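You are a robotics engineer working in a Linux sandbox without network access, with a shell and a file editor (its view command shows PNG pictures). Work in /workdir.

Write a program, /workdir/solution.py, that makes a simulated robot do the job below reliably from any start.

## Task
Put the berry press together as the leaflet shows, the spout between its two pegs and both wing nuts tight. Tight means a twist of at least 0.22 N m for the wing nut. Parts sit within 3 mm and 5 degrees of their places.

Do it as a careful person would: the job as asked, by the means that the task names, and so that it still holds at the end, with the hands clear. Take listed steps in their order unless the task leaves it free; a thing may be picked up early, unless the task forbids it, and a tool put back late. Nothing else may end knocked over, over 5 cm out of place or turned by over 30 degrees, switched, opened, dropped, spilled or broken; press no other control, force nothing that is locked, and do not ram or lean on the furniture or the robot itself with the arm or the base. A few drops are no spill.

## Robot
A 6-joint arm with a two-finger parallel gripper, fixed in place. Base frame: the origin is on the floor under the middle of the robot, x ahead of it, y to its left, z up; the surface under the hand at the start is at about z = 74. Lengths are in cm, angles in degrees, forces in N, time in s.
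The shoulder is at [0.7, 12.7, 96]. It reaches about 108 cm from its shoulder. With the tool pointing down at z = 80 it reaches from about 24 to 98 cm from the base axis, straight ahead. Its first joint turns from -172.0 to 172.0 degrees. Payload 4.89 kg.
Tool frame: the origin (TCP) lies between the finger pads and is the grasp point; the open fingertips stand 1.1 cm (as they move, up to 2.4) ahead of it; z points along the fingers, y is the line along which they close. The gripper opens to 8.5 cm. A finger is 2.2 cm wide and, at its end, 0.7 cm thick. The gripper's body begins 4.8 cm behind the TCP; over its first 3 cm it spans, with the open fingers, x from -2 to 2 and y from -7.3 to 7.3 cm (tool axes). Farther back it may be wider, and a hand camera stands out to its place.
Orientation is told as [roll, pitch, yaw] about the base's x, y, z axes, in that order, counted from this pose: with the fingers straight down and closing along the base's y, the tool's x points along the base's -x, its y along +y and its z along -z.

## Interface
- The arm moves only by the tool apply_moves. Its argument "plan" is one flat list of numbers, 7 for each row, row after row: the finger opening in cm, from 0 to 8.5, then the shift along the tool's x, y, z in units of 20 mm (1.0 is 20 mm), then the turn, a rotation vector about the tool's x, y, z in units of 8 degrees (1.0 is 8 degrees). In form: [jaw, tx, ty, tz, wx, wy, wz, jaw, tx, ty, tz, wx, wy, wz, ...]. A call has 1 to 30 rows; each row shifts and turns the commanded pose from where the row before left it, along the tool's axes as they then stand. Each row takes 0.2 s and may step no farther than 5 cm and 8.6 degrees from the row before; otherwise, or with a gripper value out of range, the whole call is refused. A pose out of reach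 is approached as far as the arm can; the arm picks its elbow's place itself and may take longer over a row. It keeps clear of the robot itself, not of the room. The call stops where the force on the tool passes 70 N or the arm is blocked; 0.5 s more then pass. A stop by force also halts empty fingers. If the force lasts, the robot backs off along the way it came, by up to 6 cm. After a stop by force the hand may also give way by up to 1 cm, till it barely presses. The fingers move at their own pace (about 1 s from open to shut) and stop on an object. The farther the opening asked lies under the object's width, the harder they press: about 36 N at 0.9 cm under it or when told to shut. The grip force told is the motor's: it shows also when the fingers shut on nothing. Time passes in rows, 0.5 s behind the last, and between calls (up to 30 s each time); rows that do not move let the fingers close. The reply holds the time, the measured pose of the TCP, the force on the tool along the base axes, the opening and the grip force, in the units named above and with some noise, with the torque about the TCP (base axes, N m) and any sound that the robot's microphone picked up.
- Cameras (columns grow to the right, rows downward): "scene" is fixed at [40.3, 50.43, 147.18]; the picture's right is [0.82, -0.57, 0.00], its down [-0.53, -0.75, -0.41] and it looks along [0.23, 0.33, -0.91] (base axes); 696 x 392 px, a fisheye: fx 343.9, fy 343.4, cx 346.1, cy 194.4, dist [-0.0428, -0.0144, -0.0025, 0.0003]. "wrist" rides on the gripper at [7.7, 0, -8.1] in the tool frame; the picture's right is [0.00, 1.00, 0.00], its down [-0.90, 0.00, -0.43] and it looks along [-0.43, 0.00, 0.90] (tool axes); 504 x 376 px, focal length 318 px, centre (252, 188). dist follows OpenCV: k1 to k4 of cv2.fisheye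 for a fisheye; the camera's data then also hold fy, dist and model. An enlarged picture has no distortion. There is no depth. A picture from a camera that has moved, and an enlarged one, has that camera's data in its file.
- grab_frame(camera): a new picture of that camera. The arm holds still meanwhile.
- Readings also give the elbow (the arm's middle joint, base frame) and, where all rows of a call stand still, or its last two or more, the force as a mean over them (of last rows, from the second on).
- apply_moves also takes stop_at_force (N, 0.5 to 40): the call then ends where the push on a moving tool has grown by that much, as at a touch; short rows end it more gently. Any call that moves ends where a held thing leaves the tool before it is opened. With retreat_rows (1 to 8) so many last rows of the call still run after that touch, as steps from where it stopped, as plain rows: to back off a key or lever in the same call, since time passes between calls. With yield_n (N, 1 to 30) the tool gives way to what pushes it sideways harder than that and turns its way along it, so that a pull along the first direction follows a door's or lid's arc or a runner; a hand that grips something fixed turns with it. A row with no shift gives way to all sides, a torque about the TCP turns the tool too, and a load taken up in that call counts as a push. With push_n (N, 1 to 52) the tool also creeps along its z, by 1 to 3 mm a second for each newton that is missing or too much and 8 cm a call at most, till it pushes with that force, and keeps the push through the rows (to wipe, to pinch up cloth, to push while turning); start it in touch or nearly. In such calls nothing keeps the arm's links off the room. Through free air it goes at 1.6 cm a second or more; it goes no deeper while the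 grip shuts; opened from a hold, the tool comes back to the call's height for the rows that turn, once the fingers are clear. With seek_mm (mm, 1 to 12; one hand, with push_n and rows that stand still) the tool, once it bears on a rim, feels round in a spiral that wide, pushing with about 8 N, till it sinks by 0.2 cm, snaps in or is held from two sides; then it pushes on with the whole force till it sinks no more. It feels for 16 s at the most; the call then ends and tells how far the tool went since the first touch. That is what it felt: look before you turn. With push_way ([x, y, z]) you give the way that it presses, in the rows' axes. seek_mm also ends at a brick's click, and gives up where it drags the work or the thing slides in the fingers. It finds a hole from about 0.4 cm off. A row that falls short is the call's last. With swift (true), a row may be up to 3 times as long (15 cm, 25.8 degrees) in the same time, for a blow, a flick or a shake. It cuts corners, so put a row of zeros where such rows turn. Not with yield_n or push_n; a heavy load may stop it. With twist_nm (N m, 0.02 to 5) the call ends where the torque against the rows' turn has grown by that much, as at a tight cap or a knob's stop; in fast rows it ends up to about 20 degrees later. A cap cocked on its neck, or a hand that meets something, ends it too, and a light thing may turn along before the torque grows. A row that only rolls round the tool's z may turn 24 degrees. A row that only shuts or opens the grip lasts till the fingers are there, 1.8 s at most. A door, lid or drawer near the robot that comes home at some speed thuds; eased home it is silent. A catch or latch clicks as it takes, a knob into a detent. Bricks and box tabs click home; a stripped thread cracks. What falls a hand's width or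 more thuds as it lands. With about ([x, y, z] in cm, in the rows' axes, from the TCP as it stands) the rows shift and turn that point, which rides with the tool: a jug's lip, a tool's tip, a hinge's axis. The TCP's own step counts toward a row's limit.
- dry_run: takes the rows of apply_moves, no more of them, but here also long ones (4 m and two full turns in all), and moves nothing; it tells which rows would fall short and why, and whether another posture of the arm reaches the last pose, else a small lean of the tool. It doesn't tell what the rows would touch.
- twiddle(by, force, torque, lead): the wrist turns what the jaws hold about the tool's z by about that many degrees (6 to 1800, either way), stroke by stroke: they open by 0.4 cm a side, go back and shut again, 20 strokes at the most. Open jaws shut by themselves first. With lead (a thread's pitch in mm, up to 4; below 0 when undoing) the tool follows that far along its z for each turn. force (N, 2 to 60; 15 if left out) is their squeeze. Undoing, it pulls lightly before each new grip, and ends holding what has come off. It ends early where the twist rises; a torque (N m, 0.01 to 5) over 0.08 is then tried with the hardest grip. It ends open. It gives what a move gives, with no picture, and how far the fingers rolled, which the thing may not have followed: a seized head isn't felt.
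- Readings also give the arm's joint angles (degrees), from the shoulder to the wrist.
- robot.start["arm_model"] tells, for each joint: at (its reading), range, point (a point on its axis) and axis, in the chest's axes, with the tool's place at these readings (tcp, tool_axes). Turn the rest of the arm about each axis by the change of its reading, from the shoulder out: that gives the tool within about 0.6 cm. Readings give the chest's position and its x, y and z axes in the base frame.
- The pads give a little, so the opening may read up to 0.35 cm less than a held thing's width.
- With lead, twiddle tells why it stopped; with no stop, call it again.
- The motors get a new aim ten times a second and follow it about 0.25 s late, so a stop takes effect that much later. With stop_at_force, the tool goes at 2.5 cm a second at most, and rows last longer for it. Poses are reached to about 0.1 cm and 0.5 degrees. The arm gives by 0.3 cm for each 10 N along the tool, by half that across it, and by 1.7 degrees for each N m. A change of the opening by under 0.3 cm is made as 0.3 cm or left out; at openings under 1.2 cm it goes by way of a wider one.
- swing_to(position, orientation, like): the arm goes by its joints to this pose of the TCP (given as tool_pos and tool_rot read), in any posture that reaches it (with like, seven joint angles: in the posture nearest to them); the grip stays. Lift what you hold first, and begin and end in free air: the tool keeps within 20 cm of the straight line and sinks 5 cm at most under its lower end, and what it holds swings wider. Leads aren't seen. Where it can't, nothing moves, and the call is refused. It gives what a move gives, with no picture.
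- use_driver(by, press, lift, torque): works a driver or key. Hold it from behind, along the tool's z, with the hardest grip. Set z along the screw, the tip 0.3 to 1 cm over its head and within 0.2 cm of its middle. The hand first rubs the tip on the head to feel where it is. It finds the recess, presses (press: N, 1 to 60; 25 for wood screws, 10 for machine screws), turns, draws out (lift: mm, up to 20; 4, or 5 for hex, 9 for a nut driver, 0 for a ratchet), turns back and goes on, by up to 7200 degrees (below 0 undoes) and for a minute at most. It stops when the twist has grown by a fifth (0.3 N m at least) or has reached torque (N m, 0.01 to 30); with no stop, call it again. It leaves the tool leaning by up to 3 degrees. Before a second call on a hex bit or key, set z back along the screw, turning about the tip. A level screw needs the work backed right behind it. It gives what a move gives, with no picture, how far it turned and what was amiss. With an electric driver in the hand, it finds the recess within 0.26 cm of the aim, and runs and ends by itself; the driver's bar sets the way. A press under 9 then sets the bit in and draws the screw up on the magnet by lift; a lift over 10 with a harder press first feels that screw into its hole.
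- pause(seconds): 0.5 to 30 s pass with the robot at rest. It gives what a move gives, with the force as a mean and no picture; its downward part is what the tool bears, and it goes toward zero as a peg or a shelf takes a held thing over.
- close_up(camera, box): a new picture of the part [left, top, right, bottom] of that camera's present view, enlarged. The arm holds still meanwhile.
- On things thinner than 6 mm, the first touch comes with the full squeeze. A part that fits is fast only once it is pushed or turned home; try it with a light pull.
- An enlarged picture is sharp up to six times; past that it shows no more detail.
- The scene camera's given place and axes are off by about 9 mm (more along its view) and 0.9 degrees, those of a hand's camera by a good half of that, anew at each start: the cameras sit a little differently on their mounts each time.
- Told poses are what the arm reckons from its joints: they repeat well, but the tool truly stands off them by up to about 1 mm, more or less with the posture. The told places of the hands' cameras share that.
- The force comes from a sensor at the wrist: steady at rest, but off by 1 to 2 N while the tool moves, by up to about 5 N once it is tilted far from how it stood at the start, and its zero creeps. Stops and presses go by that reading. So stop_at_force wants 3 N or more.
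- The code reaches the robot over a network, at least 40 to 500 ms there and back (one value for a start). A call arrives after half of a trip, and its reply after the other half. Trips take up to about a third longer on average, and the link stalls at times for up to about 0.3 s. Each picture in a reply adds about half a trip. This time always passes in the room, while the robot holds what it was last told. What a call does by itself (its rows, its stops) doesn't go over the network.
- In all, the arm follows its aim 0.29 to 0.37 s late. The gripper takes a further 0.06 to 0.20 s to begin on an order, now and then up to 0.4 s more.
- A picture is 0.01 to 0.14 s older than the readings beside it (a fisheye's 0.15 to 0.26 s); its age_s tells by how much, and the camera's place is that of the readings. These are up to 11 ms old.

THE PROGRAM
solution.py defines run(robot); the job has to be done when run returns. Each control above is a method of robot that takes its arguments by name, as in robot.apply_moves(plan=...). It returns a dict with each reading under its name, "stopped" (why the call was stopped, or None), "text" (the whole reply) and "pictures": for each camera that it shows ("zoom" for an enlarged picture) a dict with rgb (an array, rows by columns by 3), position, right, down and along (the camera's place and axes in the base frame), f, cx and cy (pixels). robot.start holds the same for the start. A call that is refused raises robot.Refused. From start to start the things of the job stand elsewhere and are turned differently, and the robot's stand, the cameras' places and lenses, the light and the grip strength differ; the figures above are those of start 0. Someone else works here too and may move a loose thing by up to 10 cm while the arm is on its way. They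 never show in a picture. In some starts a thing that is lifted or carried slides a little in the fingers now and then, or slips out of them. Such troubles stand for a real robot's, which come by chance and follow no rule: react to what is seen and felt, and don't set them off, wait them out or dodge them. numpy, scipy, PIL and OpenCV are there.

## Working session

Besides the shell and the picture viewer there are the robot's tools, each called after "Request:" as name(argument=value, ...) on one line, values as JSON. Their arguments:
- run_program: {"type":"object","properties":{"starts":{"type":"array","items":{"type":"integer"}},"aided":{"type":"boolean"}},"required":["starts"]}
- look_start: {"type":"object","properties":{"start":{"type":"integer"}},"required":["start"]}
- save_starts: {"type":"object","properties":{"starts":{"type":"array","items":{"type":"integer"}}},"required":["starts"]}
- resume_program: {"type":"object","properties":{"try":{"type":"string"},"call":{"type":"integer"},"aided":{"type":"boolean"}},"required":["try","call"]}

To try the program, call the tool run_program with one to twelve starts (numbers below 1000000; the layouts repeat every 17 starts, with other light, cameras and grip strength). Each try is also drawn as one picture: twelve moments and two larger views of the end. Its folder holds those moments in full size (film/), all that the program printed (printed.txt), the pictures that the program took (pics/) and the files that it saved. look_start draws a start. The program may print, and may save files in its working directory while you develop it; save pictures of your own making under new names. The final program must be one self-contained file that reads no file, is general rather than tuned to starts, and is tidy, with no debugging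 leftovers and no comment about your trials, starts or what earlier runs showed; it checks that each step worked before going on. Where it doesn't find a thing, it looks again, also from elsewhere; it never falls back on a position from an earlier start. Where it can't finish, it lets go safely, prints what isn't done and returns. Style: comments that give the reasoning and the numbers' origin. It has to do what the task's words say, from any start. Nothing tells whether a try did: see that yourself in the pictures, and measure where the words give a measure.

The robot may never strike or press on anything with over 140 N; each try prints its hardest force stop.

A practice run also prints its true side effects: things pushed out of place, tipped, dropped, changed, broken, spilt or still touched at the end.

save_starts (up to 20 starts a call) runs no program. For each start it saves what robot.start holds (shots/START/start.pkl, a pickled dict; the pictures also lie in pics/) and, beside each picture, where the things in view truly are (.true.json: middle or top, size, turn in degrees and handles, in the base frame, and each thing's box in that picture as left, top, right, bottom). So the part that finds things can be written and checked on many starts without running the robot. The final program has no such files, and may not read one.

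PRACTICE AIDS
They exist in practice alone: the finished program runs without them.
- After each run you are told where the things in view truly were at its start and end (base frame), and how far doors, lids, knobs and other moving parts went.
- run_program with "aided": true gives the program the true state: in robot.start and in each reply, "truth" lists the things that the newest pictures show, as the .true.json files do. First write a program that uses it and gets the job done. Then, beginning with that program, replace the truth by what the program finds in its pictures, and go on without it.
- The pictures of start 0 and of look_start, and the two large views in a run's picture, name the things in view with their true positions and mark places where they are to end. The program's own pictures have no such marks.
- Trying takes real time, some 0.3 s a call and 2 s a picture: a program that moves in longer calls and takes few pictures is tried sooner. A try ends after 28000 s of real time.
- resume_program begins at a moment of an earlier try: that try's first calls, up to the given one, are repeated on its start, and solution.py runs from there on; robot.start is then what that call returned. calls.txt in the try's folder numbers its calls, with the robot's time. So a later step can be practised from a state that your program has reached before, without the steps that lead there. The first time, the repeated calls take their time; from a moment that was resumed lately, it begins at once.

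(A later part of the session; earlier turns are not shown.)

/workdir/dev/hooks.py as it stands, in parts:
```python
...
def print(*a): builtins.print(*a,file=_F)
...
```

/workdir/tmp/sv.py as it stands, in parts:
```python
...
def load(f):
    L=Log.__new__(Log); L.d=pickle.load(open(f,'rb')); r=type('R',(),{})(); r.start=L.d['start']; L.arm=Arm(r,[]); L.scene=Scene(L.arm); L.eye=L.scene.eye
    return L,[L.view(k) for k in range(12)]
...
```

```bash
cd /workdir && cat src/5_scene.py
```

```text
# ---------------------------------------------------------------------------------------------
# Finding the things
# ---------------------------------------------------------------------------------------------

LIKELY = 0.35                                 # colour score; a part gives 0.5 to 0.9
SURE = 0.68                                   # share of edges found; a right fit gives about 0.9
TRACKED, GONE = 0.6, 0.35                     # the same for a thing that should be where it was
AFAR = 0.5                                    # the same in the survey, where things look small
UNSEEN = 0.36                                 # what is out of sight is neither found nor gone
MOVED_BY = 13.0                               # someone may move a thing by 10 cm
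ROLLS = 40.0                                  # how far a dropped part is likely to get
EVERYWHERE = ([35, 0], 95)                    # a circle round all that the arm can reach


class Scene:
    """What is where, and the ways of looking that keep it known."""

    def __init__(self, arm):
        self.arm, self.things, self.eye = arm, arm.things, Eye(arm)
        self.base = self.holder = None
        self.press, self.stock = [], []       # the base and what is on it; staves in the holder
        self.seen = []                        # things that had a close look since the last setback
        self.spots = []                       # at and between the parts: surely on the table

    def all_of(self, shape):
        return [thing for thing in self.things if thing.shape is shape]

    def forget(self, part):
        """The part is no longer known to be anywhere."""
        part.handled = True
        for group in (self.press, self.stock, self.seen):
            if part in group:
                group.remove(part)

    def survey(self, offset=0):
        """Pictures of all the table in reach, from two arcs over everything that stands there."""
        arm, views = self.arm, []
        if self.things:
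            arm.travel(tool_pose(*(along(self.bearing) * 48)[:2], TABLE + 44, self.bearing))
        else:
            arm.move(at(place(arm.aim) * [1, 1, 0] + UP * (TABLE + 41), arm.aim))
        arm.grip(8.5)                         # the hand is empty, and wide fingers hide least
        bearings = np.arange(-75, 76, 30) * (-1 if self.bearing > 0 else 1) + offset
        for radius, height, lean, arc in ((48, 44, 0, bearings), (66, 42, 18, bearings[::-1])):
            for angle in arc:
                try:
                    arm.travel(tool_pose(*(along(angle) * radius)[:2], TABLE + height, angle, lean))
                except NoWay:
                    continue                  # the neighbouring pictures overlap this one
                views.append(self.eye.snap())
        return views

    @property
    def bearing(self):
        return bearing(place(self.arm.aim))

    def discover(self):
        """Finds every part roughly, learns how the camera sits, and then finds them better."""
        wanted = [('base', BASE, 1), ('pan', PAN, 1), ('stave holder', HOLDER, 1),
                  ('hoop', HOOP, 1), ('ram', RAM, 1), ('beam', BEAM, 1), ('wing nut', NUT, 2),
                  ('leaflet', LEAFLET, 1)]
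        views = []
        for offset in (0, 15):
            views += self.survey(offset)
            found = [(score, Thing(name, shape, pose)) for name, shape, count in wanted
                     for score, pose in self.eye.search(views, PATTERNS[shape], *EVERYWHERE, count)]
            missing = [thing.name for score, thing in found if score < LIKELY]
            if not missing:
                break
        if 'base' in missing or 'stave holder' in missing:
            raise Setback('not found: ' + ', '.join(missing))
        self.things[:] = [thing for _, thing in found]
        self.base, self.holder = self.all_of(BASE) + self.all_of(HOLDER)
        self.press = [self.base]
        self.stock = [Thing('stave', STAVE, self.holder.pose @ slot) for slot in HOLDER_SLOTS]
        self.things += self.stock
        self.calibrate(views)
        self.seen = [self.base]
        sure = [self.base] + [thing for _, thing in found[1:] if self.confirm(views, thing)]
        self.spots = [place(a.pose + b.pose) / 2 for a, b in combinations(sure, 2)]
        self.spots += [place(thing.pose) for thing in sure if thing.shape in (PAN, HOOP, RAM, BEAM)]

    def confirm(self, survey, thing):
        """Fits a thing's edges where its colours put it. If they don't bear that out, the next
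        best places are tried, and then close looks. Tells whether it was found."""
        def fitted(pose):
            near = sorted(survey, key=lambda view: norm(place(view.tool - pose)))[:5]
            return self.fit_on_table(near, thing, pose, 1.5), thing.pose

        results = [fitted(thing.pose)]
        if results[0][0] < AFAR:
            results += map(fitted, self.candidates(survey, thing, *EVERYWHERE))
        support, pose = max(results, key=lambda result: result[0])
        carry(self.group_of(thing), pose if support > AFAR else results[0][1])
        if support < AFAR and thing.shape is not LEAFLET:     # that is only to be kept clear of
            with suppress(Setback):
                self.find(thing)
        return support > AFAR or thing in self.seen

    def calibrate(self, survey):
        """Seen from all round, the base tells its own pose and that of the camera on its mount.
        The survey, which has it off the middle of the picture, tells the camera's roll."""
        base, eye, views = self.base, self.eye, []
        for distance, side, lean in ((42, 0, 20), (38, -60, -10), (42, -130, 15), (34, 0, -10),
                                     (38, 60, 15), (42, 130, -10)):
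            self.face([base], distance, side, lean)
            views.append(eye.zoom(base.points(), 2.0))
        eye.fit(views + survey, [base], (1.2, 1.2, 0, 0, 0, 3), None, (0.8, 0.8, 1, 0.8, 0.8, 0.8))
        if eye.fit(views + survey, [base], (0.2, 0.2, 0, 0, 0, 0.5), None, (0.3,) * 6) < 0.42:
            raise Setback('the base does not look as it should')

        def paint_at_pegs(pose):              # the pegs are bare metal, and not placed evenly
            pegs = moved(pose, [[(x, y, PLATE_TOP + z) for x, y in PEGS] for z in (0.4, 0.8, 1.2)])
            return sum(lookup(view.colour('green'), view.project(pegs, eye.mount), 0.5).sum()
                       for view in views)
        base.pose = min((base.pose @ half for half in turns(360, 180)), key=paint_at_pegs)

    def face(self, group, distance=38, side=0, lean=5):
        """Brings the camera to where it sees the things best, near the asked side and lean."""
        points = np.vstack([thing.points() for thing in group])
        middle = (points.min(0) + points.max(0)) / 2
        obstacles, hiding = self.arm.obstacles(), self.arm.obstacles(skip=group)
        options = []
        for farther, aside, tipped in product((0, 6), (0, 30, -30, 60, -60), (0, 12, -12, 24, 36)):
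            pose = viewing_pose(middle, distance + farther, bearing(middle) + side + aside,
                                lean + tipped)
            if self.arm.room(pose, obstacles, 8.5, self.arm.cargo()) > 2:
                hidden = hiding.hide(points[::4] + 0.3 * UP, moved(pose, CAMERA_AT), 0).mean()
                cost = 3 * hidden + farther / 10 + abs(aside) / 60 + abs(tipped) / 40
                options.append((cost, pose))
        for _, pose in sorted(options, key=lambda option: option[0])[:5]:
            try:
                self.arm.travel(pose)
            except NoWay:
                continue
            if self.arm.held is None and self.arm.jaw < 8.5:
                self.arm.grip(8.5)
            return
        raise NoWay(f'the camera finds no place to see the {group[0].name} from')

    def group_of(self, thing):
        if thing is self.holder:
            return [thing] + self.stock
        return self.press if thing is self.base else [thing]

    def fit_on_table(self, views, thing, pose, reach=0.8):
        yaw = np.degrees(1.2 * reach / np.percentile(norm(thing.shape.edges[:, :2]), 80))
        starts = [pose @ variant for variant in PATTERNS[thing.shape].variants]
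        return self.eye.best_fit(views, self.group_of(thing), starts,
                                 (reach, reach, 0, 0, 0, min(yaw, 14)))

    def candidates(self, views, thing, middle, reach):
        """Where the colours hint that the thing stands, best first, but not where its twin is."""
        if thing.shape not in PATTERNS:
            return []
        twins = [other.middle() for other in self.all_of(thing.shape) if other is not thing]
        alike = [self.holder] + self.stock if thing.shape in (RAM, BEAM) else []
        found = self.eye.search(views, PATTERNS[thing.shape], middle, reach, 2 + len(twins),
                                known=alike)
        if thing.handled and norm((place(self.base.pose) - thing.middle())[:2]) < ROLLS:
            found += self.eye.search(views, PATTERNS[thing.shape], place(self.base.pose), 12,
                                     floor=TABLE + PLATE_TOP + 0.4)     # on the plate or its pegs
            found.sort(key=lambda result: -result[0])
        likely = LIKELY / (3 if thing is self.base else 1.6)      # the press hides most of the base
        poses = [pose for score, pose in found
                 if score > likely and all(norm((twin - place(pose))[:2]) > 2 for twin in twins)]
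        if thing in (self.base, self.holder):     # they look the same turned round, but weren't
            return [pose @ turn(UP * 180 * (pose[:3, 0] @ thing.pose[:3, 0] < 0)) for pose in poses]
        return poses

    def find(self, thing):
        subject = self.holder if thing in self.stock else thing
        if subject not in self.seen:
            self.locate(subject)
            self.seen.append(subject)

    def hints(self, views, thing, middle, reach):
        """Poses that the colours hint at: on its foot, and any way up if it was handled."""
        poses = self.candidates(views, thing, middle, reach)[:2]
        if thing.handled:
            poses += self.eye.search_freely(views, thing, thing.middle(), min(reach, ROLLS))
        if thing.handled and reach > ROLLS:
            poses += self.eye.search_freely(views, thing, middle, reach)
        return poses

    def whereabouts(self, thing):
        """Where to look closely for a thing: about where it was, then by a new survey."""
        def apart(poses):                     # one close look takes in 6 cm all round
            return [pose for k, pose in enumerate(poses)
                    if all(norm(place(pose - earlier)) > 6 for earlier in poses[:k])]

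        last = thing.pose
        if thing.handled:
            views = self.look_round([thing], 42, 30)
            yield from apart(self.hints(views, thing, thing.middle(), 22))[:3]
        yield last
        yield from apart(self.hints(self.survey(15), thing, *EVERYWHERE))[:5]

    def locate(self, thing):
        if thing is self.base and self.track(self.look_round([thing], 38, 3), thing) > TRACKED:
            return
        group, last = self.group_of(thing), thing.pose
        for pose in self.whereabouts(thing):
            carry(group, pose)
            with suppress(NoWay):
                if (self.locate_fallen(thing) if thing.handled
                        else any(self.locate_upright(thing, side) for side in (0, 60, -60))):
                    return
            carry(group, last)
        thing.handled = thing not in (self.base, self.holder)     # it may have been knocked over
        raise Setback(f'the {thing.name} is not to be found')

    def locate_upright(self, thing, side):
        """Finds a thing that stands on the table near where it is believed to be."""
        group, last = self.group_of(thing), thing.pose
        self.face(group, 38, side)
        for pose in self.candidates([self.eye.snap()], thing, thing.middle(), MOVED_BY) + [last]:
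            outline = []
            for variant in PATTERNS[thing.shape].variants:
                carry(group, pose @ variant)
                outline += [member.points() for member in group]
            if norm((pose - last)[:2, 3]) > 5:
                self.face(group, 38, side)
            if self.fit_on_table([self.eye.zoom(np.vstack(outline))], thing, pose) > SURE:
                return True
        carry(group, last)
        return False

    def locate_fallen(self, thing):
        """Finds a part in any pose close to where it is believed to be."""
        views, size = self.look_round([thing], 30, 3.5), norm(np.ptp(thing.corners(), axis=0))
        starts = [thing.pose] + self.hints(views, thing, thing.middle(), size / 2 + 2)[:12]
        if thing.shape is STAVE:              # it may have dropped back into a slot
            starts += [self.holder.pose @ slot for slot in HOLDER_SLOTS]
        else:                                 # its turn is told only once the rest fits
            self.fit_freely(views, thing, starts)
            starts = [thing.pose @ variant for variant in PATTERNS[thing.shape].variants]
        found = self.fit_freely(views, thing, starts) > SURE
        if thing.shape in (STAVE, BEAM) and tilt_of(thing.pose) > 90:
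            thing.pose = thing.pose @ end_over_end(thing.shape)
        if thing.shape is RAM:                # it is round, so its x may as well be the high side
            thing.pose = thing.pose @ turn(UP * bearing(thing.pose[2, :3]))
        return found

    def fit_freely(self, views, thing, starts):
        """Fits all of a pose from each start, letting the edges stray by about 0.5 cm. Only such
        poses count in which the thing rests on something, and is not inside another one."""
        sizes = thing.shape.edges[:, :3].var(0)
        spread = (0.4, 0.4, 0.4, *np.minimum(np.degrees(0.4 / np.sqrt(sizes.sum() - sizes)), 12))
        bearers = self.arm.obstacles([thing])
        massive = self.arm.obstacles([thing, self.holder] + self.all_of(PAN))     # these have slots
        overlap = 0.25 if thing.shape is STAVE else 1.25     # a rod may pass through the others
        results = []
        for thing.pose in starts:
            frame = at(thing.middle(), thing.pose)
            support = self.eye.best_fit(views, [thing], [thing.pose], spread, frame)
            rests = thing.distance(bearers) < 0.6
            inside = massive.distance(thing.middle()[None])[0] < -overlap
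            results.append((support if rests and not inside else 0.0, thing.pose))
        support, thing.pose = max(results, key=lambda result: result[0])
        if thing.corners()[:, 2].min() < TABLE + 0.25:
            thing.pose = thing.on_table(thing.pose)
        return support

    def look_round(self, parts, distance, margin):
        """Views of the parts from two sides and from straight above."""
        views = []
        for side, lean in ((-50, 15), (50, 15), (0, -13)):
            self.face(parts, distance, side, lean)
            views.append(self.eye.zoom(np.vstack([part.points() for part in parts]), margin))
        return views

    def track(self, views, bearer):
        """Fits the base or the pan anew, or else the whole press, and moves all of the press
        with it: it may have been pushed, and each posture of the arm errs in its own way.
        Gives the share of the edges that were found."""
        before, best, spread = bearer.pose, 0.0, (0.45, 0.45, 0.15, 0, 0, 1.5)
        press = sorted(self.press, key=lambda thing: thing is not bearer)
        for group in ([bearer], press):
            best = max(best, self.eye.best_fit(views, group, [before], spread))
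            after = bearer.pose
            carry(group, before)
            if best > TRACKED:
                carry(press, after)
                break
        return best

    def fit_held(self, views, slide):
        """Fits the held part. Mostly it has only slid down between the pads, by up to slide; that
        it has swivelled or slid sideways is believed only where that fits much better."""
        arm, thing, down = self.arm, self.arm.held, min(slide, 0.45)
        starts = [shift(-UP * slid) @ arm.pose @ arm.hold for slid in np.arange(0, slide, 0.6)]
        pads, needed = flat(*moved(arm.pose, UP), bearing(arm.pose[:3, 1]) + 90), 0.5
        for spread in ((0.1, 0.35, down, 3, 3, 1.5), (0.6, 0.35, down, 3, 9, 1.5)):
            support = self.eye.best_fit(views, [thing], starts, spread, pads)
            if support > needed:
                arm.hold, needed = inv(arm.pose) @ thing.pose, support + 0.13
        thing.pose = arm.pose @ arm.hold

    def inspect(self, parts, distance=30):
        """Looks at parts on the press; gives the views."""
        views = self.look_round(parts, distance, 3.0)
        if self.track(views, self.base) < GONE:
            raise Setback('the press is not where it was')
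        return views

    def measure(self, views, part, starts=()):
        """Fits a part on the press; tells whether it is there. A stave can only lean.

        An empty seat has edges too, so the part's colour has to show as well. A single view is
        the easiest to mislead, and has to be clear in both.
        """
        before = part.pose
        edges, colour = (0.5, 0.15) if len(views) > 1 else (SURE, 0.45)
        if part.shape is STAVE:
            spread, frame = (0.15, 0.1, 0.05, 5, 1, 1), part.pose
        else:
            spread, frame = (0.5, 0.5, 0.5, 3, 3, 3), shift(part.middle())
        there = (self.eye.best_fit(views, [part], [before, *starts], spread, frame) > edges
                 and self.eye.showing(views, part) > colour)
        part.pose, after = before, part.pose
        if there:                             # the staves go where their pockets go
            carry([part] + [other for other in self.press
                            if part.shape is PAN and other.shape is STAVE], after)
        return there
```

```bash
cd /workdir && cat src/4_eye.py && sed -n 170,258p src/2_shapes.py
```

```text
# ---------------------------------------------------------------------------------------------
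# Seeing
# ---------------------------------------------------------------------------------------------

def ramp(values, low, high):
    return np.clip((values - low) / (high - low), 0, 1)


def lookup(image, pixels, outside=0.0):
    pixels = pixels.astype(np.float32)
    return cv2.remap(image, pixels[..., 0], pixels[..., 1], cv2.INTER_LINEAR,
                     borderValue=outside)


class View:
    """A picture of the wrist camera, with the told poses of camera and tool."""

    def __init__(self, picture, tool, opening):
        self.image = picture['rgb'].astype(np.float32)
        self.size = np.array(self.image.shape[1::-1])
        self.focal, self.centre = picture['f'], np.array([picture['cx'], picture['cy']]) - 0.5
        u, _, vt = np.linalg.svd(np.c_[picture['right'], picture['down'], picture['along']])
        self.told = shift(picture['position'])
        self.told[:3, :3] = u @ vt
        self.tool = tool
        self.fingers = Thing('fingers', finger_solids(opening), tool)
        self.colours = None

    def project(self, points, mount):
        local = moved(inv(self.told @ mount), points)
        return local[..., :2] / np.maximum(local[..., 2:], 0.1) * self.focal + self.centre

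    def colour(self, name):
        """How much each pixel looks like a material, judged against the grey of the table.

        In the logs of red/green and green/blue, the paint lies near (-0.4, 0.3), the wood near
        (0.35, 0.35), brass near (0.4, 1.0), the pan's rim near (-0.1, -0.5), and the red wall,
        which must count as none of them, near (0.7, 0.15). In the sun the red burns out, and
        wood is then only more yellow than the sunlit table.
        """
        if self.colours is None:
            logs = np.log(cv2.GaussianBlur(self.image, (0, 0), 0.7) + 8)
            a, b, light = logs[..., 0] - logs[..., 1], logs[..., 1] - logs[..., 2], logs[..., 1]
            grey = (np.abs(a) < 0.2) & (np.abs(b) < 0.2) & (light > 4)
            if grey.mean() > 0.2:
                a, b = a - np.median(a[grey]), b - np.median(b[grey])
            glare = ramp(logs[..., 0], 5.49, 5.55)
            sunny = b[(glare > 0) & (b < 0.15)]
            glare *= ramp(b - (np.percentile(sunny, 70) if len(sunny) else 0), 0.05, 0.11)
            self.colours = {
                'green': ramp(b - a, 0.25, 0.5) * ramp(-a, 0.08, 0.2),
                'wood': np.maximum(ramp(a + b, 0.25, 0.45) * ramp(b - 0.35 * a, 0, 0.08)
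                                   * ramp(a, 0.05, 0.15), glare) * ramp(b, 0.9, 0.7),
                'yellowish': ramp(b - 1.05 * a, -0.02, 0.02),     # the holder, but not the staves
                'brass': ramp(b, 0.45, 0.8),
                'pale brass': ramp(b - 1.4 * np.abs(a), 0.03, 0.1) * ramp(b, 0.15, 0.3),
                'blue': ramp(-b, 0.1, 0.35),
                'white': ramp(light, 4.6, 5.55) * ramp(np.hypot(a, b), 0.3, 0.1)}
        return self.colours[name]

    def cover(self, things, mount):
        """For each pixel, the top of the highest of the things' solids that it shows, or 0."""
        cover = np.zeros(self.image.shape[:2], np.float32)
        solids = [moved(thing.pose, corners) for thing in things for corners in thing.shape.corners]
        for corners in sorted(solids, key=lambda corners: corners[:, 2].max()):
            pixels = np.round(self.project(corners, mount)).astype(np.int32)
            cv2.fillConvexPoly(cover, cv2.convexHull(pixels), corners[:, 2].max())
        return cover


class Outline:
    """Where a view shows a thing's colour, apart from what the other known things explain."""

    def __init__(self, view, thing, things, mount):
        self.view, self.mount, colour = view, mount, COLOURS[thing.shape]
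        others = [other for other in things + [view.fingers] if other is not thing]
        holder = [other for other in others if other.shape is HOLDER and thing.shape is STAVE]
        alike = [other for other in others
                 if COLOURS.get(other.shape, colour) == colour and other not in holder]
        brush = np.ones((2 * int(view.focal / 120) + 1,) * 2, np.uint8)     # half a degree each way
        self.cover, alike, holder = (cv2.dilate(view.cover(group, mount), brush)
                                     for group in (others, alike, holder))
        self.cover[alike > 0] = 10 * TABLE
        shown = view.colour(colour) * (alike == 0) * (1 - (holder > 0) * view.colour('yellowish'))
        if thing.shape is NUT:                # from afar, the table's grey runs into its few pixels
            shown = np.maximum(shown, view.colour('pale brass') * (self.cover == 0))
        bare = np.uint8(cv2.blur(shown, (3, 3)) < 0.4)
        self.away = cv2.distanceTransform(bare, cv2.DIST_L2, 3).clip(0, 1e3) / view.focal

    def votes(self, clouds, slack):
        """For clouds of points: 1 where a point lies on the colour, down to -1 where it lies
        more than slack off, and 0 where it can't be seen; and how large each cloud looks."""
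        pixels = self.view.project(clouds, self.mount)
        sight = moved(inv(self.view.told), clouds)
        depth = norm(sight)
        votes = 2 / (1 + (lookup(self.away, pixels) * depth / slack) ** 2) - 1
        votes *= clouds[..., 2] > lookup(self.cover, pixels, 10 * TABLE) - 0.2
        u, v, _ = (unit(sight) - unit(sight).mean(1, keepdims=True)).T * depth.mean(1)
        return votes, np.sqrt(np.abs(u.var(0) * v.var(0) - (u * v).mean(0) ** 2))


class Eye:
    def __init__(self, arm):
        self.arm, self.things = arm, arm.things
        self.mount = np.eye(4)                # from the camera's told pose to its true one
        self.random = np.random.default_rng(0)
        self.wide = None

    def snap(self):
        self.wide = self.view_of(self.arm.robot.grab_frame(camera='wrist'), 'wrist')
        return self.wide

    def zoom(self, points, margin=1.0):
        """A picture of the points, enlarged as far as they allow."""
        wide = self.wide                      # any earlier picture tells how the camera sits
        points = moved(wide.tool @ inv(self.arm.pose), points)
        pixels = wide.project(points, self.mount)
        pad = margin * wide.focal / np.median(norm(points - place(wide.told)))
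        low, high = (np.clip(p, 0, wide.size) for p in (pixels.min(0) - pad, pixels.max(0) + pad))
        share = max(((high - low) / wide.size).max(), 1 / 6)     # sharp up to six times
        if share > 0.85:
            return self.snap()
        corner = np.clip((low + high - share * wide.size) / 2, 0, (1 - share) * wide.size)
        box = [int(v) for v in (*corner, *(corner + share * wide.size))]
        return self.view_of(self.arm.robot.close_up(camera='wrist', box=box), 'zoom')

    def view_of(self, reply, name):
        return View(reply['pictures'][name], self.arm.pose, self.arm.gap)

    # ----- rough places, by colour

    def search(self, views, pattern, middle, reach, count=1, floor=TABLE, known=()):
        """The best places for a pattern within reach of the middle, apart from the known things.

        Each layer of the pattern is compared with a level cut through the room at its height,
        as the views show it on average. So what lies higher or lower than the part, such as
        a table's legs, is smeared and scores badly. Gives pairs of a score and a pose.
        """
        size = max(np.abs(points).max() for _, _, points, _ in pattern.layers)
        cell = max(0.35, size / 32)
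        half, ticks = int(size * 1.42 / cell) + 1, np.arange(-reach - size, reach + size, cell)
        x, y = np.meshgrid(middle[0] + ticks, middle[1] + ticks)
        masks = [np.float32(view.cover([view.fingers], self.mount) == 0) for view in views]
        rests = [cv2.erode(np.float32(view.cover(known, self.mount) == 0), None) for view in views]
        cuts = {}
        for colour, height in {layer[:2] for layer in pattern.layers}:
            grid, total, seen = np.dstack([x, y, 0 * x + floor + height]), 0, 0
            for view, mask, rest in zip(views, masks, rests):
                pixels = view.project(grid, self.mount)
                total = total + lookup(view.colour(colour) * mask * rest, pixels)
                seen = seen + lookup(mask, pixels)
            cuts[colour, height] = (total + 0.03) / (seen + 0.1)    # unseen counts as 0.3
        scores = []
        for yaw in pattern.yaws:
            kernels = {key: np.zeros((2 * half + 1,) * 2, np.float32) for key in cuts}
            for colour, height, points, weight in pattern.layers:
                cells = np.round(points @ turn(UP * yaw)[:2, :2].T / cell).astype(int) + half
                np.add.at(kernels[colour, height], tuple(cells.T[::-1]), weight / len(points))
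            scores.append(sum(cv2.filter2D(cuts[key], -1, kernels[key]) for key in cuts))
        best, yaws = np.max(scores, 0), np.argmax(scores, 0)
        best[(np.hypot(x - middle[0], y - middle[1]) > reach) | (np.hypot(x, y) > 125)] = -1
        found = []
        for _ in range(count):
            k = np.unravel_index(best.argmax(), best.shape)
            found.append((best[k], flat(x[k], y[k], floor, pattern.yaws[yaws[k]])))
            best[np.hypot(x - x[k], y - y[k]) < size] = -1
        return found

    def search_freely(self, views, thing, middle, reach):
        """Poses, best first, in which the thing fills most of its colour in all the views.

        Many poses begin at points on which the views agree, and each climbs by random steps.
        """
        outlines = [Outline(view, thing, self.things, self.mount) for view in views]
        others, random, count = self.arm.obstacles([thing]), self.random, 160
        ticks, seeds = np.arange(-reach, reach, min(1.2, reach / 16)), []
        x, y = np.meshgrid(middle[0] + ticks, middle[1] + ticks)
        for height in np.arange(0.5, ROD_TOP, 0.9):
            grid = np.dstack([x, y, 0 * x + TABLE + height])
            votes = sum(outline.votes(grid, 0.7)[0] for outline in outlines).ravel()
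            seeds += [(votes[k] - 0.03 * height, *grid.reshape(-1, 3)[k])
                      for k in np.argsort(-votes)[:count]]
        seeds = np.array(sorted(seeds, reverse=True))[:, 1:]
        room = others.distance(seeds)         # it rests on something, so some of it is near that
        seeds = seeds[(room > 0) & (room < 4)][:count]
        if len(seeds) < count:
            return []

        body = filling(thing.shape, random)
        centre = body.mean(0)
        body = body - centre
        levers = np.sqrt(body.var(0).sum() - body.var(0))

        def rate(axes, centres, slack):
            clouds = body @ axes.swapaxes(1, 2) + centres[:, None]
            lift = UP * np.maximum(TABLE - clouds[..., 2].min(1), 0)[:, None]
            marks = [outline.votes(clouds + lift[:, None], slack) for outline in outlines]
            return sum(votes.mean(1) * size for votes, size in marks), centres + lift

        axes = Rotation.random(count, random).as_matrix()
        axes[::3] = Rotation.from_rotvec(np.outer(random.uniform(0, 7, count), UP)).as_matrix()[::3]
        centres = seeds - (axes @ body[random.integers(len(body), size=count), :, None])[..., 0]
        for slack in levers.max() * np.geomspace(0.3, 0.02, 40):
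            steps = random.normal(size=(count, 12, 6)) * np.geomspace(0.1, 3, 12)[:, None] * slack
            steps[:, 0] = 0
            turned = Rotation.from_rotvec(steps[..., 3:].reshape(-1, 3) / levers).as_matrix()
            axes = np.repeat(axes, 12, 0) @ turned
            scores, centres = rate(axes, (centres[:, None] + steps[..., :3]).reshape(-1, 3), slack)
            best = scores.reshape(count, 12).argmax(1) + 12 * np.arange(count)
            axes, centres, scores = axes[best], centres[best], scores[best]

        found = []
        for k in np.argsort(-scores):
            guess = Thing(thing.name, thing.shape, shift(centres[k] - axes[k] @ centre))
            guess.pose[:3, :3] = axes[k]
            if (scores[k] > max(0, 0.6 * scores.max()) and -1 < guess.distance(others) < 1.5
                    and all(norm(guess.corners()[:, None] - other.corners()).min(1).max() > 0.8
                            for other in found)):
                found.append(guess)
        return [guess.pose for guess in found]

    def showing(self, views, thing):
        """The share of the thing's surface in sight that has its colour, in the worst view."""
        points, shares = moved(thing.pose, filling(thing.shape, self.random, 200)), [1.0]
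        others = [solid for other in self.things if other is not thing for solid in other.planes()]
        for view in views:
            eye, pixels = place(view.told @ self.mount), view.project(points[None], self.mount)
            marks = lookup(view.colour(COLOURS[thing.shape]), pixels, -1.0)[0]
            hidden = Solids(others + view.fingers.planes()).hide(points, eye, 0)
            marks = marks[(marks >= 0) & ~hidden]
            if len(marks) > 20:
                shares.append(np.mean(marks > 0.2))
        return min(shares)

    # ----- exact poses, by edges

    def edge_marks(self, view, thing, others, reach):
        """Looks across each edge point of the thing that is in sight, for steps in the picture.

        Gives the points, the directions looked along, and for each point the distances (cm)
        and the clearness (0 to 1) of the four best steps, and how exact such a distance is.
        """
        eye, edges = place(view.told @ self.mount), thing.shape.edges
        sharp = moved(thing.pose, edges[:, :3])
        way, face1, face2 = (edges[:, k:k + 3] @ thing.pose[:3, :3].T for k in (3, 6, 9))
        sight, faces = unit(eye - sharp), face1 + face2
        across = unit(np.cross(way, sight))
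        across[(across * faces).sum(1) < 0] *= -1
        front1, front2, rod = (face1 * sight).sum(1), (face2 * sight).sum(1), norm(faces) < 0.1
        crease = (edges[:, 13] > 0) & (front1 > 0) & (front2 > 0)
        points = sharp + edges[:, 12:13] * (np.where(crease[:, None], unit(faces), across) - faces)
        shown = rod | crease | (front1 * front2 < 0)
        pixels = view.project(points, self.mount)
        shown &= ((pixels > 5) & (pixels < view.size - 6)).all(1)
        shown &= np.abs((way * sight).sum(1)) < 0.98
        shown &= ~Solids(thing.planes()).hide(np.where(rod[:, None], points, sharp), eye, 0.03)
        shown &= ~Solids(others + view.fingers.planes()).hide(points + 0.3 * sight, eye, -0.05)
        points, across, way, pixels = points[shown], across[shown], way[shown], pixels[shown]
        if len(points) == 0:
            return points, across, np.zeros((0, 4)), np.zeros((0, 4)), np.zeros((0, 1))

        tangent = unit(view.project(points + 0.01 * way, self.mount) - pixels)
        normal = tangent[:, ::-1] * [-1, 1]
        scale = ((view.project(points + 0.01 * across, self.mount) - pixels) * normal).sum(1) * 100
        steps = np.arange(-(n := int(2 * reach * np.median(np.abs(scale))) + 8), n + 1) / 2
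        lines = pixels[:, None] + steps[:, None] * normal[:, None]
        profile = np.mean([lookup(view.image, lines + k * tangent[:, None], (np.nan,) * 3)
                           for k in (-2, -1, 0, 1, 2)], 0)
        slope = np.nan_to_num(norm(gaussian_filter1d(profile, 1.6, axis=1, order=1)))
        peaks = np.where(slope >= maximum_filter1d(slope, 5, axis=1), slope, 0)
        peaks[:, [0, 1, -2, -1]] = 0
        rows, best = np.arange(len(points))[:, None], np.argsort(-peaks, 1)[:, :4]
        best = np.clip(best, 1, len(steps) - 2)
        left, top, right = (slope[rows, best + k] for k in (-1, 0, 1))
        offsets = steps[best] + 0.25 * (left - right) / np.minimum(left - 2 * top + right, -1e-6)
        contrast = peaks[rows, best] / (np.nan_to_num(profile.mean(2))[rows, best] + 40)
        scale = scale[:, None]
        return (points, across, offsets / scale, ramp(contrast, 0.008, 0.04),
                np.hypot(0.03, 0.45 / scale))

    def fit(self, views, group, spread, frame=None, mount_spread=(0,) * 6):
        """Moves a group of things as one till their edges lie on those in the views.

        spread tells how far off the pose may be, in shifts along and turns about the axes of
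        frame (level ones at the first thing's foot if left out); with mount_spread the camera's
        mount is fitted too. Gives the share of the edges in sight that were found.
        """
        frame = shift(place(group[0].pose)) if frame is None else frame
        spread = np.r_[spread, mount_spread] * np.tile(np.repeat([1, np.pi / 180], 3), 2)
        others = [[solid for other in self.things if other is not thing for solid in other.planes()]
                  for thing in group]
        local = moved(inv(frame), group[0].points())
        levers = np.sqrt(norm(local)[:, None] ** 2 - local ** 2).max(0)
        reach = max(spread[:3]) + max(levers * spread[3:6])
        reach += max(spread[6:9]) + 40 * max(spread[9:])     # the camera is about 40 cm away
        total = np.zeros(12)                  # in units of the spread
        for stage, window in enumerate((reach, min(reach, 0.25), 0.12)):
            found = []
            for view, (thing, hiding) in product(views, zip(group, others)):
                points, across, *marks = self.edge_marks(view, thing, hiding, window)
                camera = view.told @ self.mount
                slopes = [sign * v @ axes[:3, :3] for sign, axes in ((1, frame), (-1, camera))
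                          for v in (across, np.cross(points - place(axes), across))]
                found.append([np.hstack(slopes) * spread, *marks])
            found = [np.vstack(column) for column in zip(*found)]
            if len(found[0]) < 12:
                return UNSEEN
            change, agree = self.best_change(*found, total, window, stage == 0)
            total += change
            change = change * spread
            step = frame @ shift(change[:3]) @ turn(np.degrees(change[3:6])) @ inv(frame)
            carry(group, step @ group[0].pose)
            self.mount = self.mount @ shift(change[6:9]) @ turn(np.degrees(change[9:]))
        return agree.mean()

    def best_fit(self, views, group, starts, spread, frame=None):
        """Fits from several poses of the first thing, and the best result once more, closely.

        A highlight beside an edge can pass for it, so staying near the first pose gets a bonus.
        """
        carry(group, starts[0])
        results = [(self.fit(views, group, np.array(spread) / 3, frame) + 0.05, group[0].pose)]
        for start in starts:
            carry(group, start)
            results.append((self.fit(views, group, spread, frame), group[0].pose))
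        carry(group, max(results, key=lambda result: result[0])[1])
        return self.fit(views, group, np.array(spread) / 3, frame)

    def best_change(self, slopes, offsets, clear, exact, total, window, widely):
        """The change that puts most points on a clear step: the best of many guesses, each
        improved by least squares with ever less patience for points that lie off."""
        def match(changes, width):
            misses = offsets - (changes @ slopes.T)[..., None]
            return misses, clear * np.exp(-0.5 * (misses / width) ** 2)

        guesses = np.zeros((1, 12))
        if widely:
            tried = self.random.uniform(-1, 1, (2000, 12))
            scores = np.concatenate([match(part, np.hypot(window / 8, exact))[1].max(2).sum(1)
                                     for part in np.split(tried, 20)])
            guesses = np.vstack([guesses, tried[np.argsort(-scores)[:11]]])
        for slack in window / 4 * 0.65 ** np.arange(10):
            width = np.hypot(slack, exact)
            misses, weights = match(guesses, width)
            nearest = weights.argmax(2)[..., None]
            misses, weights = (np.take_along_axis(v, nearest, 2)[..., 0] for v in (misses, weights))
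            weighted = slopes.T * weights[:, None] / (3 * width.T) ** 2   # neighbours err alike
            pull = weighted @ misses[..., None] - 4 * (total + guesses)[..., None]
            guesses = guesses + np.linalg.solve(weighted @ slopes + 4 * np.eye(12), pull)[..., 0]
        agree = match(guesses, 1.5 * exact)[1].max(2)
        best = agree.sum(1).argmax()
        return guesses[best], agree[best]


def filling(shape, random, count=70):
    """Points all over the coloured part of a shape; of the pan, that is only its rim."""
    if shape is PAN:
        return np.array([along(360 * k / count) * 8.03 + UP * 2.8 for k in range(count)])
    corners = np.vstack(shape.corners)
    points = random.uniform(corners.min(0), corners.max(0), (20000, 3))
    depth = -Solids(shape.solids).distance(points)
    points, spread = points[(depth > 0) & (depth < 0.2)], [0]
    nearest = np.full(len(points), np.inf)
    while len(spread) < count:
        nearest = np.minimum(nearest, norm(points - points[spread[-1]]))
        spread.append(nearest.argmax())
    return points[spread]


COLOURS = {BASE: 'green', HOOP: 'green', PAN: 'blue', NUT: 'brass',
           STAVE: 'wood', HOLDER: 'wood', RAM: 'wood', BEAM: 'wood'}


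class Pattern:
    """Where a part shows its colour (positive weights) and where not, at some heights.

    The search tries the yaws. Colour leaves some doubt, so the edges are then fitted from
    each of the variants, which are poses of the part in the pattern's frame.
    """

    def __init__(self, yaws, variants, *layers):
        self.yaws, self.variants = list(yaws), variants
        self.layers = [(colour, height, np.array(points), weight)
                       for colour, height, points, weight in layers]


def turns(period=360, step=360):
    return [turn(UP * yaw) for yaw in range(0, period, step)]


def ring(*radii):
    return [along(a)[:2] * r for r in radii for a in np.arange(0, 360, 20 / max(r, 1))]


def patch(half_x, half_y, x=0.0, y=0.0):
    return list(product(x + np.linspace(-half_x, half_x, int(4 * half_x) + 2),
                        y + np.linspace(-half_y, half_y, int(4 * half_y) + 2)))


def border(half_x, half_y):
    return [(x, y) for x, y in patch(half_x, half_y) if min(half_x - abs(x), half_y - abs(y)) < 0.6]


PATTERNS = {
    BASE: Pattern(range(0, 180, 4), turns(), ('green', 1.6, patch(12.2, 9.2), 0.5),
                  ('green', 1.6, border(12.2, 9.2), 0.5), ('green', 1.6, border(14, 11), -1)),
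    PAN: Pattern([0], turns(360, 15),             # the rim is thin, so it shows faintly
                 ('blue', 2.85, ring(8.03), 4), ('blue', 2.85, ring(6.8, 9.2), -4)),
    HOOP: Pattern([0], turns(45, 9), ('green', 1.5, ring(5.8, 6.3), 1),
                  ('green', 1.5, ring(2, 4), -0.5), ('green', 1.5, ring(8), -0.5)),
    RAM: Pattern([0], turns(), ('wood', 1.0, ring(2, 3.5, 4.5), 0.6),
                 ('wood', 1.0, ring(6, 6.5), -1), ('wood', 6.0, ring(0.5, 1.2), 0.2),
                 ('wood', 11.0, ring(0.5, 1.2), 0.2)),
    BEAM: Pattern(range(0, 180, 3), [shift(EX * x) for x in (0, -2.4, -1.2, 1.2, 2.4)],
                  ('wood', 1.1, patch(12.2, 1.6), 1), ('wood', 1.1, border(13.8, 3.2), -1)),
    NUT: Pattern(range(0, 180, 12), turns(180, 20), ('brass', 0.8, ring(0.8), 0.75),
                 ('brass', 1.6, patch(0.4, 0, 1.7) + patch(0.4, 0, -1.7), 0.5),
                 ('brass', 0.8, ring(3.5), -1.25)),
    HOLDER: Pattern(range(0, 180, 4), turns(), ('wood', 0.8, patch(9.2, 5.7), 0.5),
                    ('wood', 0.8, border(9.2, 5.7), 0.5), ('wood', 0.8, border(10.8, 7.3), -1)),
    LEAFLET: Pattern(range(0, 360, 4), turns(),   # a white card with three dark drawings
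                     *(('white', 4.6, patch(2.5, 0.5, x, 2.3), 0.2) for x in (-18, 0, 18)),
                     ('white', 4.6, patch(2.5, 0.5, -10, 2.3) + patch(3, 0.5, 10, 2.3), -0.6),
                     ('white', 4.6, patch(0.6, 0.5, -23, 2.3) + patch(0.6, 0.5, 23, 2.3), -0.2),
                     ('white', 19, patch(0.6, 0.3, -19.8, 9.6) + patch(0.6, 0.3, 19.8, 9.6), 0.4),
                     ('white', 19, [(-15.3, 9.6), (-23, 9.6), (23, 9.6)], -0.3)),
}


        for a, b, side in ((WING[k], WING[k + 1], s) for k in range(4) for s in (1, -1)):
            rim = unit(moved(upright, [b[1] - a[1], a[0] - b[0], 0]))
            shape.line(*moved(upright, [(*a, side * 0.18), (*b, side * 0.18)]), rim,
                       moved(upright, UP * side), crease=True, spacing=0.25)
    return shape


def leaflet_shape():
    """An A3 card that leans back on a prop; its printed side faces -y."""
    shape = Shape()
    shape.solid([(0, 0), (19.3, 0), (13.5, 26.5)], -21, 21, turn(UP * 90) @ turn(EX * 90))
    top = np.array([0, 13.5, 26.5])
    front = np.cross(EX, unit(top))
    for s, height in ((-1, 0), (1, 1)):
        shape.line(s * 21 * EX, s * 21 * EX + top, front, s * EX, crease=True, spacing=1.5)
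        shape.line(top * height - 21 * EX, top * height + 21 * EX, front, s * unit(top),
                   crease=True, spacing=1.5)
    return shape


BASE, PAN, STAVE, HOLDER = base_shape(), pan_shape(), stave_shape(), holder_shape()
HOOP, RAM, BEAM, NUT = hoop_shape(), ram_shape(), beam_shape(), nut_shape()
LEAFLET = leaflet_shape()


def end_over_end(shape):
    """Staves and beam are the same upside down."""
    return shift(UP * np.vstack(shape.corners)[:, 2].max()) @ turn(EX * 180)


class Thing:
    """One object in the room, at the pose where it is believed to be."""

    def __init__(self, name, shape, pose):
        self.name, self.shape, self.pose = name, shape, pose
        self.handled = False                  # once it was, it may lie any way up

    def on_table(self, pose):
        """The pose, raised or lowered till the thing touches the table."""
        return shift(UP * (TABLE - moved(pose, np.vstack(self.shape.corners))[:, 2].min())) @ pose

    def points(self):
        return moved(self.pose, self.shape.edges[:, :3])

    def corners(self):
        return moved(self.pose, np.vstack(self.shape.corners))

    def distance(self, solids):
        return solids.distance(np.vstack([self.points(), self.corners()])).min()

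    def middle(self):
        return (self.corners().min(0) + self.corners().max(0)) / 2

    def planes(self):
        back = inv(self.pose)
        return [solid @ back for solid in self.shape.solids]


def carry(group, pose):
    """Gives the first thing a new pose; the others keep their places on it."""
    step = pose @ inv(group[0].pose)
    for thing in group:
        thing.pose = step @ thing.pose


class Solids:
    """Many convex solids in one array, for quick tests of distance and of sight."""

    def __init__(self, solids):
        self.planes = np.vstack(solids)
        self.starts = np.cumsum([0] + [len(solid) for solid in solids[:-1]])

    def heights(self, points):
        return points @ self.planes[:, :3].T + self.planes[:, 3]

    def distance(self, points):
        """How far each point is from the nearest solid; it errs short off corners."""
        return np.maximum.reduceat(self.heights(points), self.starts, 1).min(1)

    def hide(self, points, eye, shrink):
        """Which points the solids, made smaller by shrink, hide from the eye."""
        here, there = self.heights(points) + shrink, self.heights(eye) + shrink
        crossing = here / np.where(np.abs(here - there) < 1e-9, 1e-9, here - there)
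        enter = np.where(here > 0, np.where(there > 0, 2, crossing), 0)
        leave = np.where((here <= 0) & (there > 0), crossing, 1)
        return (np.maximum.reduceat(enter, self.starts, 1)
                < np.minimum.reduceat(leave, self.starts, 1)).any(1)
```

```bash
cd /workdir/tmp && cat sv_pack.py sv2.py d4.py; ls sv | wc -l; ls sv
```

```text
# packs the first 18 views + truth of every full debug run, one per start number
import glob,pickle,os
os.makedirs('sv',exist_ok=True)
for f in sorted(glob.glob('/workdir/runs/*/truth0.pkl'),reverse=True):
    dn=f[:-11]; k=dn.split('start')[1]
    if os.path.exists(f'sv/{k}.pkl') or not os.path.exists(dn+'/log.pkl'): continue
    d=pickle.load(open(dn+'/log.pkl','rb'))
    if 'v17]   base' not in open(dn+'/dev.txt').read() if os.path.exists(dn+'/dev.txt') else True: continue
    pickle.dump(dict(views=d['views'][:18],start=d['start'],mount=d['fits'][0]['mount'],truth=pickle.load(open(f,'rb'))),open(f'sv/{k}.pkl','wb'))
print(len(os.listdir('sv')))
from sv import *
def one(f):
    L,V=load(f); sc=L.scene; out=[]
    def survey(o=0):
        if o: out.append('2ND')
        return [] if o else V
    sc.survey=survey
    def cal(v): L.eye.mount=L.d['mount']; sc.fit_on_table(V,sc.base,sc.base.pose,1.5)
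    sc.calibrate=cal; sc.find=lambda t:out.append('FIND '+t.name); ft=sc.fit_on_table; sup={}
    def fot(v,t,*a): r=ft(v,t,*a); sup.setdefault(t,[]).append(round(float(r),2)); return r
    sc.fit_on_table=fot
    sc.discover()
    for t in L.d['truth']:
        S=KINDS.get(t['name'],BASE)
        if S in (STAVE,BASE): continue
        e,th=min(((norm((place(th.pose)-place(pose_of(t)))[:2]),th) for th in sc.all_of(S)),key=lambda x:x[0])
        if e>1 or len(sup[th])>1: out.append(f'{th.name} err {e:.1f} {sup[th]}')
    return f[3:-4],out
if __name__=='__main__':
    with Pool(2) as P:
        for k,o in P.imap(one,[f'sv/{k}.pkl' for k in sys.argv[1:]] or sorted(glob.glob('sv/*.pkl'))):
            if o: print(k,o,flush=True)
from plan import *
import plan
np.set_printoptions(precision=1)
for dn in sys.argv[1:]:
    dn='/workdir/runs/'+dn
    d=pickle.load(open(dn+'/state1.pkl','rb')); st=pickle.load(open(dn+'/log.pkl','rb'))['start']; T=pickle.load(open('/workdir/runs/083_start122/truth0.pkl','rb'))
    class F2(Fake):
        def __init__(s,k): s.start=st; s.P=None; s.gap=8.5; s.t=0; s.calls=0
    plan.Fake=F2
    job=make(0,T); sc=job.scene; arm=job.arm
    sc.things[:]=[Thing(n,KINDS[k],p) for n,k,p in d['things']]; TT=sc.things
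    sc.press=[TT[i] for i in d['press']]; sc.stock=[TT[i] for i in d['stock']]; sc.spots=d['spots']; sc.base,sc.holder=sc.all_of(BASE)+sc.all_of(HOLDER)
    pan=job.one(PAN); T0=pickle.load(open(dn+'/truth0.pkl','rb')); pan.pose=[pose_of(t) for t in T0 if 'pan' in t['name']][0]
    lf=job.one(LEAFLET); print(dn[-12:],arm.linkage.root,'leaflet',place(lf.pose),round(yaw_of(lf.pose)),[(place(pose_of(t)),t['yaw']) for t in T0 if 'leaf' in t['name']])
    ob=arm.obstacles([pan],floor=0); seat=Seat(sc.base,[shift(UP*PLATE_TOP)],1.6,8)
    A=[job.hand.ease([pan.pose@shift(UP*h)@g.pose for h in (0,HOVER)],ob,g.before) for g in GRIPS[PAN]]
    B=[job.hand.ease([seat.pose(0,z)@g.pose for z in (0,3.8)],ob,g.after) for g in GRIPS[PAN]]
    print(np.reshape(A,(7,10)).max(1),np.reshape(B,(7,10)).max(1))
    for sp in job.hand.free_spots(pan):
        ly=pan.pose; S=[]
        for pan.pose in sp.poses:
            c=job.hand.choose(pan,seat,GRIPS[PAN]); S.append(c.score if c else -np.inf)
        pan.pose=ly; print({tuple(np.round(place(p)[:2]/4)*4) for p in sp.poses[::6]}.__repr__().replace('np.float64',''),np.array(S)); break
52
0.pkl
1.pkl
10.pkl
103.pkl
104.pkl
105.pkl
106.pkl
107.pkl
108.pkl
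109.pkl
11.pkl
110.pkl
111.pkl
112.pkl
113.pkl
114.pkl
115.pkl
116.pkl
117.pkl
118.pkl
119.pkl
12.pkl
120.pkl
121.pkl
122.pkl
123.pkl
124.pkl
125.pkl
126.pkl
127.pkl
128.pkl
129.pkl
13.pkl
14.pkl
15.pkl
16.pkl
2.pkl
20.pkl
24.pkl
3.pkl
31.pkl
33.pkl
34.pkl
4.pkl
46.pkl
48.pkl
49.pkl
5.pkl
6.pkl
7.pkl
8.pkl
9.pkl
```

```bash
cd /workdir/tmp && python3 sv_pack.py && cat sv.py && cat > lf0.py <<'E'
import glob,pickle,numpy as np
R=[]
for f in glob.glob('sv/*.pkl'):
    d=pickle.load(open(f,'rb')); k=int(f[3:-4])
    for t in d['truth']:
        if 'leaf' in t['name']: R.append((k%17,k,t))
seen=set()
for l,k,t in sorted(R,key=lambda r:r[:2]):
    if l in seen: continue
    seen.add(l); print(l,k,{a:b for a,b in t.items() if a not in('box','name')})
E
python3 lf0.py
```

```text
61
from lg import *
from multiprocessing import Pool
def pose_of(t):
    S=KINDS[t['name']]; P=flat(*t['centre'][:2],t['foot_top_z'][0],t['yaw'])
    if S is PAN: P=P@shift([0,1.8,0])
    if S is LEAFLET: P=P@shift([0,-9.65,0])
    return P
def load(f):
    L=Log.__new__(Log); L.d=pickle.load(open(f,'rb')); r=type('R',(),{})(); r.start=L.d['start']; L.arm=Arm(r,[]); L.scene=Scene(L.arm); L.eye=L.scene.eye
    return L,[L.view(k) for k in range(12)]
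def one(f):
    L,V=load(f); out={}
    for name,S in KINDS.items():
        if S is STAVE: continue
        T=[place(pose_of(t)) for t in L.d['truth'] if t['name']==name]
        C=L.eye.search(V,PATTERNS[S],*EVERYWHERE,4)
        tr=[max([s for s,p in C if norm((place(p)-t)[:2])<5] or [-1]) for t in T]; fa=[s for s,p in C if all(norm((place(p)-t)[:2])>=5 for t in T)]
        if T: out[name]=(min(tr),max(fa))
    return f[3:-4],out
if __name__=='__main__':
    with Pool(2) as P: R=P.map(one,sorted(glob.glob('sv/*.pkl')))
    for name in R[0][1]:
        v=sorted((o[name][0]-o[name][1],k,*o[name]) for k,o in R if name in o)
        print(name,'median true %.2f'%np.median([x[2] for x in v]),' '.join(f'{k}:{t:.2f}/{f:.2f}' for _,k,t,f in v[:6]))
0 0 {'centre': [84.8, 52.8, 87.3], 'size': [42.0, 19.3, 26.5], 'yaw': -40.0, 'tilt': 0, 'foot_top_z': [74.0, 100.5]}
1 1 {'centre': [95.4, -38.6, 87.3], 'size': [42.0, 19.3, 26.5], 'yaw': -86.0, 'tilt': 0, 'foot_top_z': [74.0, 100.5]}
2 2 {'centre': [88.5, 42.0, 87.3], 'size': [42.0, 19.3, 26.5], 'yaw': -40.0, 'tilt': 0, 'foot_top_z': [74.0, 100.5]}
3 3 {'centre': [91.3, 67.0, 87.3], 'size': [42.0, 19.3, 26.5], 'yaw': -45.0, 'tilt': 0, 'foot_top_z': [74.0, 100.5]}
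4 4 {'centre': [88.2, -48.7, 87.3], 'size': [42.0, 19.3, 26.5], 'yaw': -103.0, 'tilt': 0, 'foot_top_z': [74.0, 100.5]}
5 5 {'centre': [71.4, 65.5, 87.3], 'size': [42.0, 19.3, 26.5], 'yaw': -56.0, 'tilt': 0, 'foot_top_z': [74.0, 100.5]}
6 6 {'centre': [94.6, 41.3, 87.3], 'size': [42.0, 19.3, 26.5], 'yaw': -29.0, 'tilt': 0, 'foot_top_z': [74.0, 100.5]}
7 7 {'centre': [85.0, 51.8, 87.3], 'size': [42.0, 19.3, 26.5], 'yaw': -43.0, 'tilt': 0, 'foot_top_z': [74.0, 100.5]}
8 8 {'centre': [87.9, 69.9, 87.3], 'size': [42.0, 19.3, 26.5], 'yaw': -43.0, 'tilt': 0, 'foot_top_z': [74.0, 100.5]}
9 111 {'centre': [109.9, -39.9, 87.3], 'size': [42.0, 19.3, 26.5], 'yaw': -91.0, 'tilt': 0, 'foot_top_z': [74.0, 100.5]}
10 10 {'centre': [87.8, 56.4, 87.3], 'size': [42.0, 19.3, 26.5], 'yaw': -43.0, 'tilt': 0, 'foot_top_z': [74.0, 100.5]}
11 11 {'centre': [92.5, 48.5, 87.3], 'size': [42.0, 19.3, 26.5], 'yaw': -41.0, 'tilt': 0, 'foot_top_z': [74.0, 100.5]}
12 12 {'centre': [101.9, -18.0, 87.3], 'size': [42.0, 19.3, 26.5], 'yaw': -92.0, 'tilt': 0, 'foot_top_z': [74.0, 100.5]}
13 13 {'centre': [103.2, 45.6, 87.3], 'size': [42.0, 19.3, 26.5], 'yaw': -40.0, 'tilt': 0, 'foot_top_z': [74.0, 100.5]}
14 14 {'centre': [94.4, 60.1, 87.3], 'size': [42.0, 19.3, 26.5], 'yaw': -45.0, 'tilt': 0, 'foot_top_z': [74.0, 100.5]}
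15 15 {'centre': [84.3, 44.6, 87.3], 'size': [42.0, 19.3, 26.5], 'yaw': -42.0, 'tilt': 0, 'foot_top_z': [74.0, 100.5]}
16 16 {'centre': [85.4, 50.5, 87.3], 'size': [42.0, 19.3, 26.5], 'yaw': -41.0, 'tilt': 0, 'foot_top_z': [74.0, 100.5]}
```

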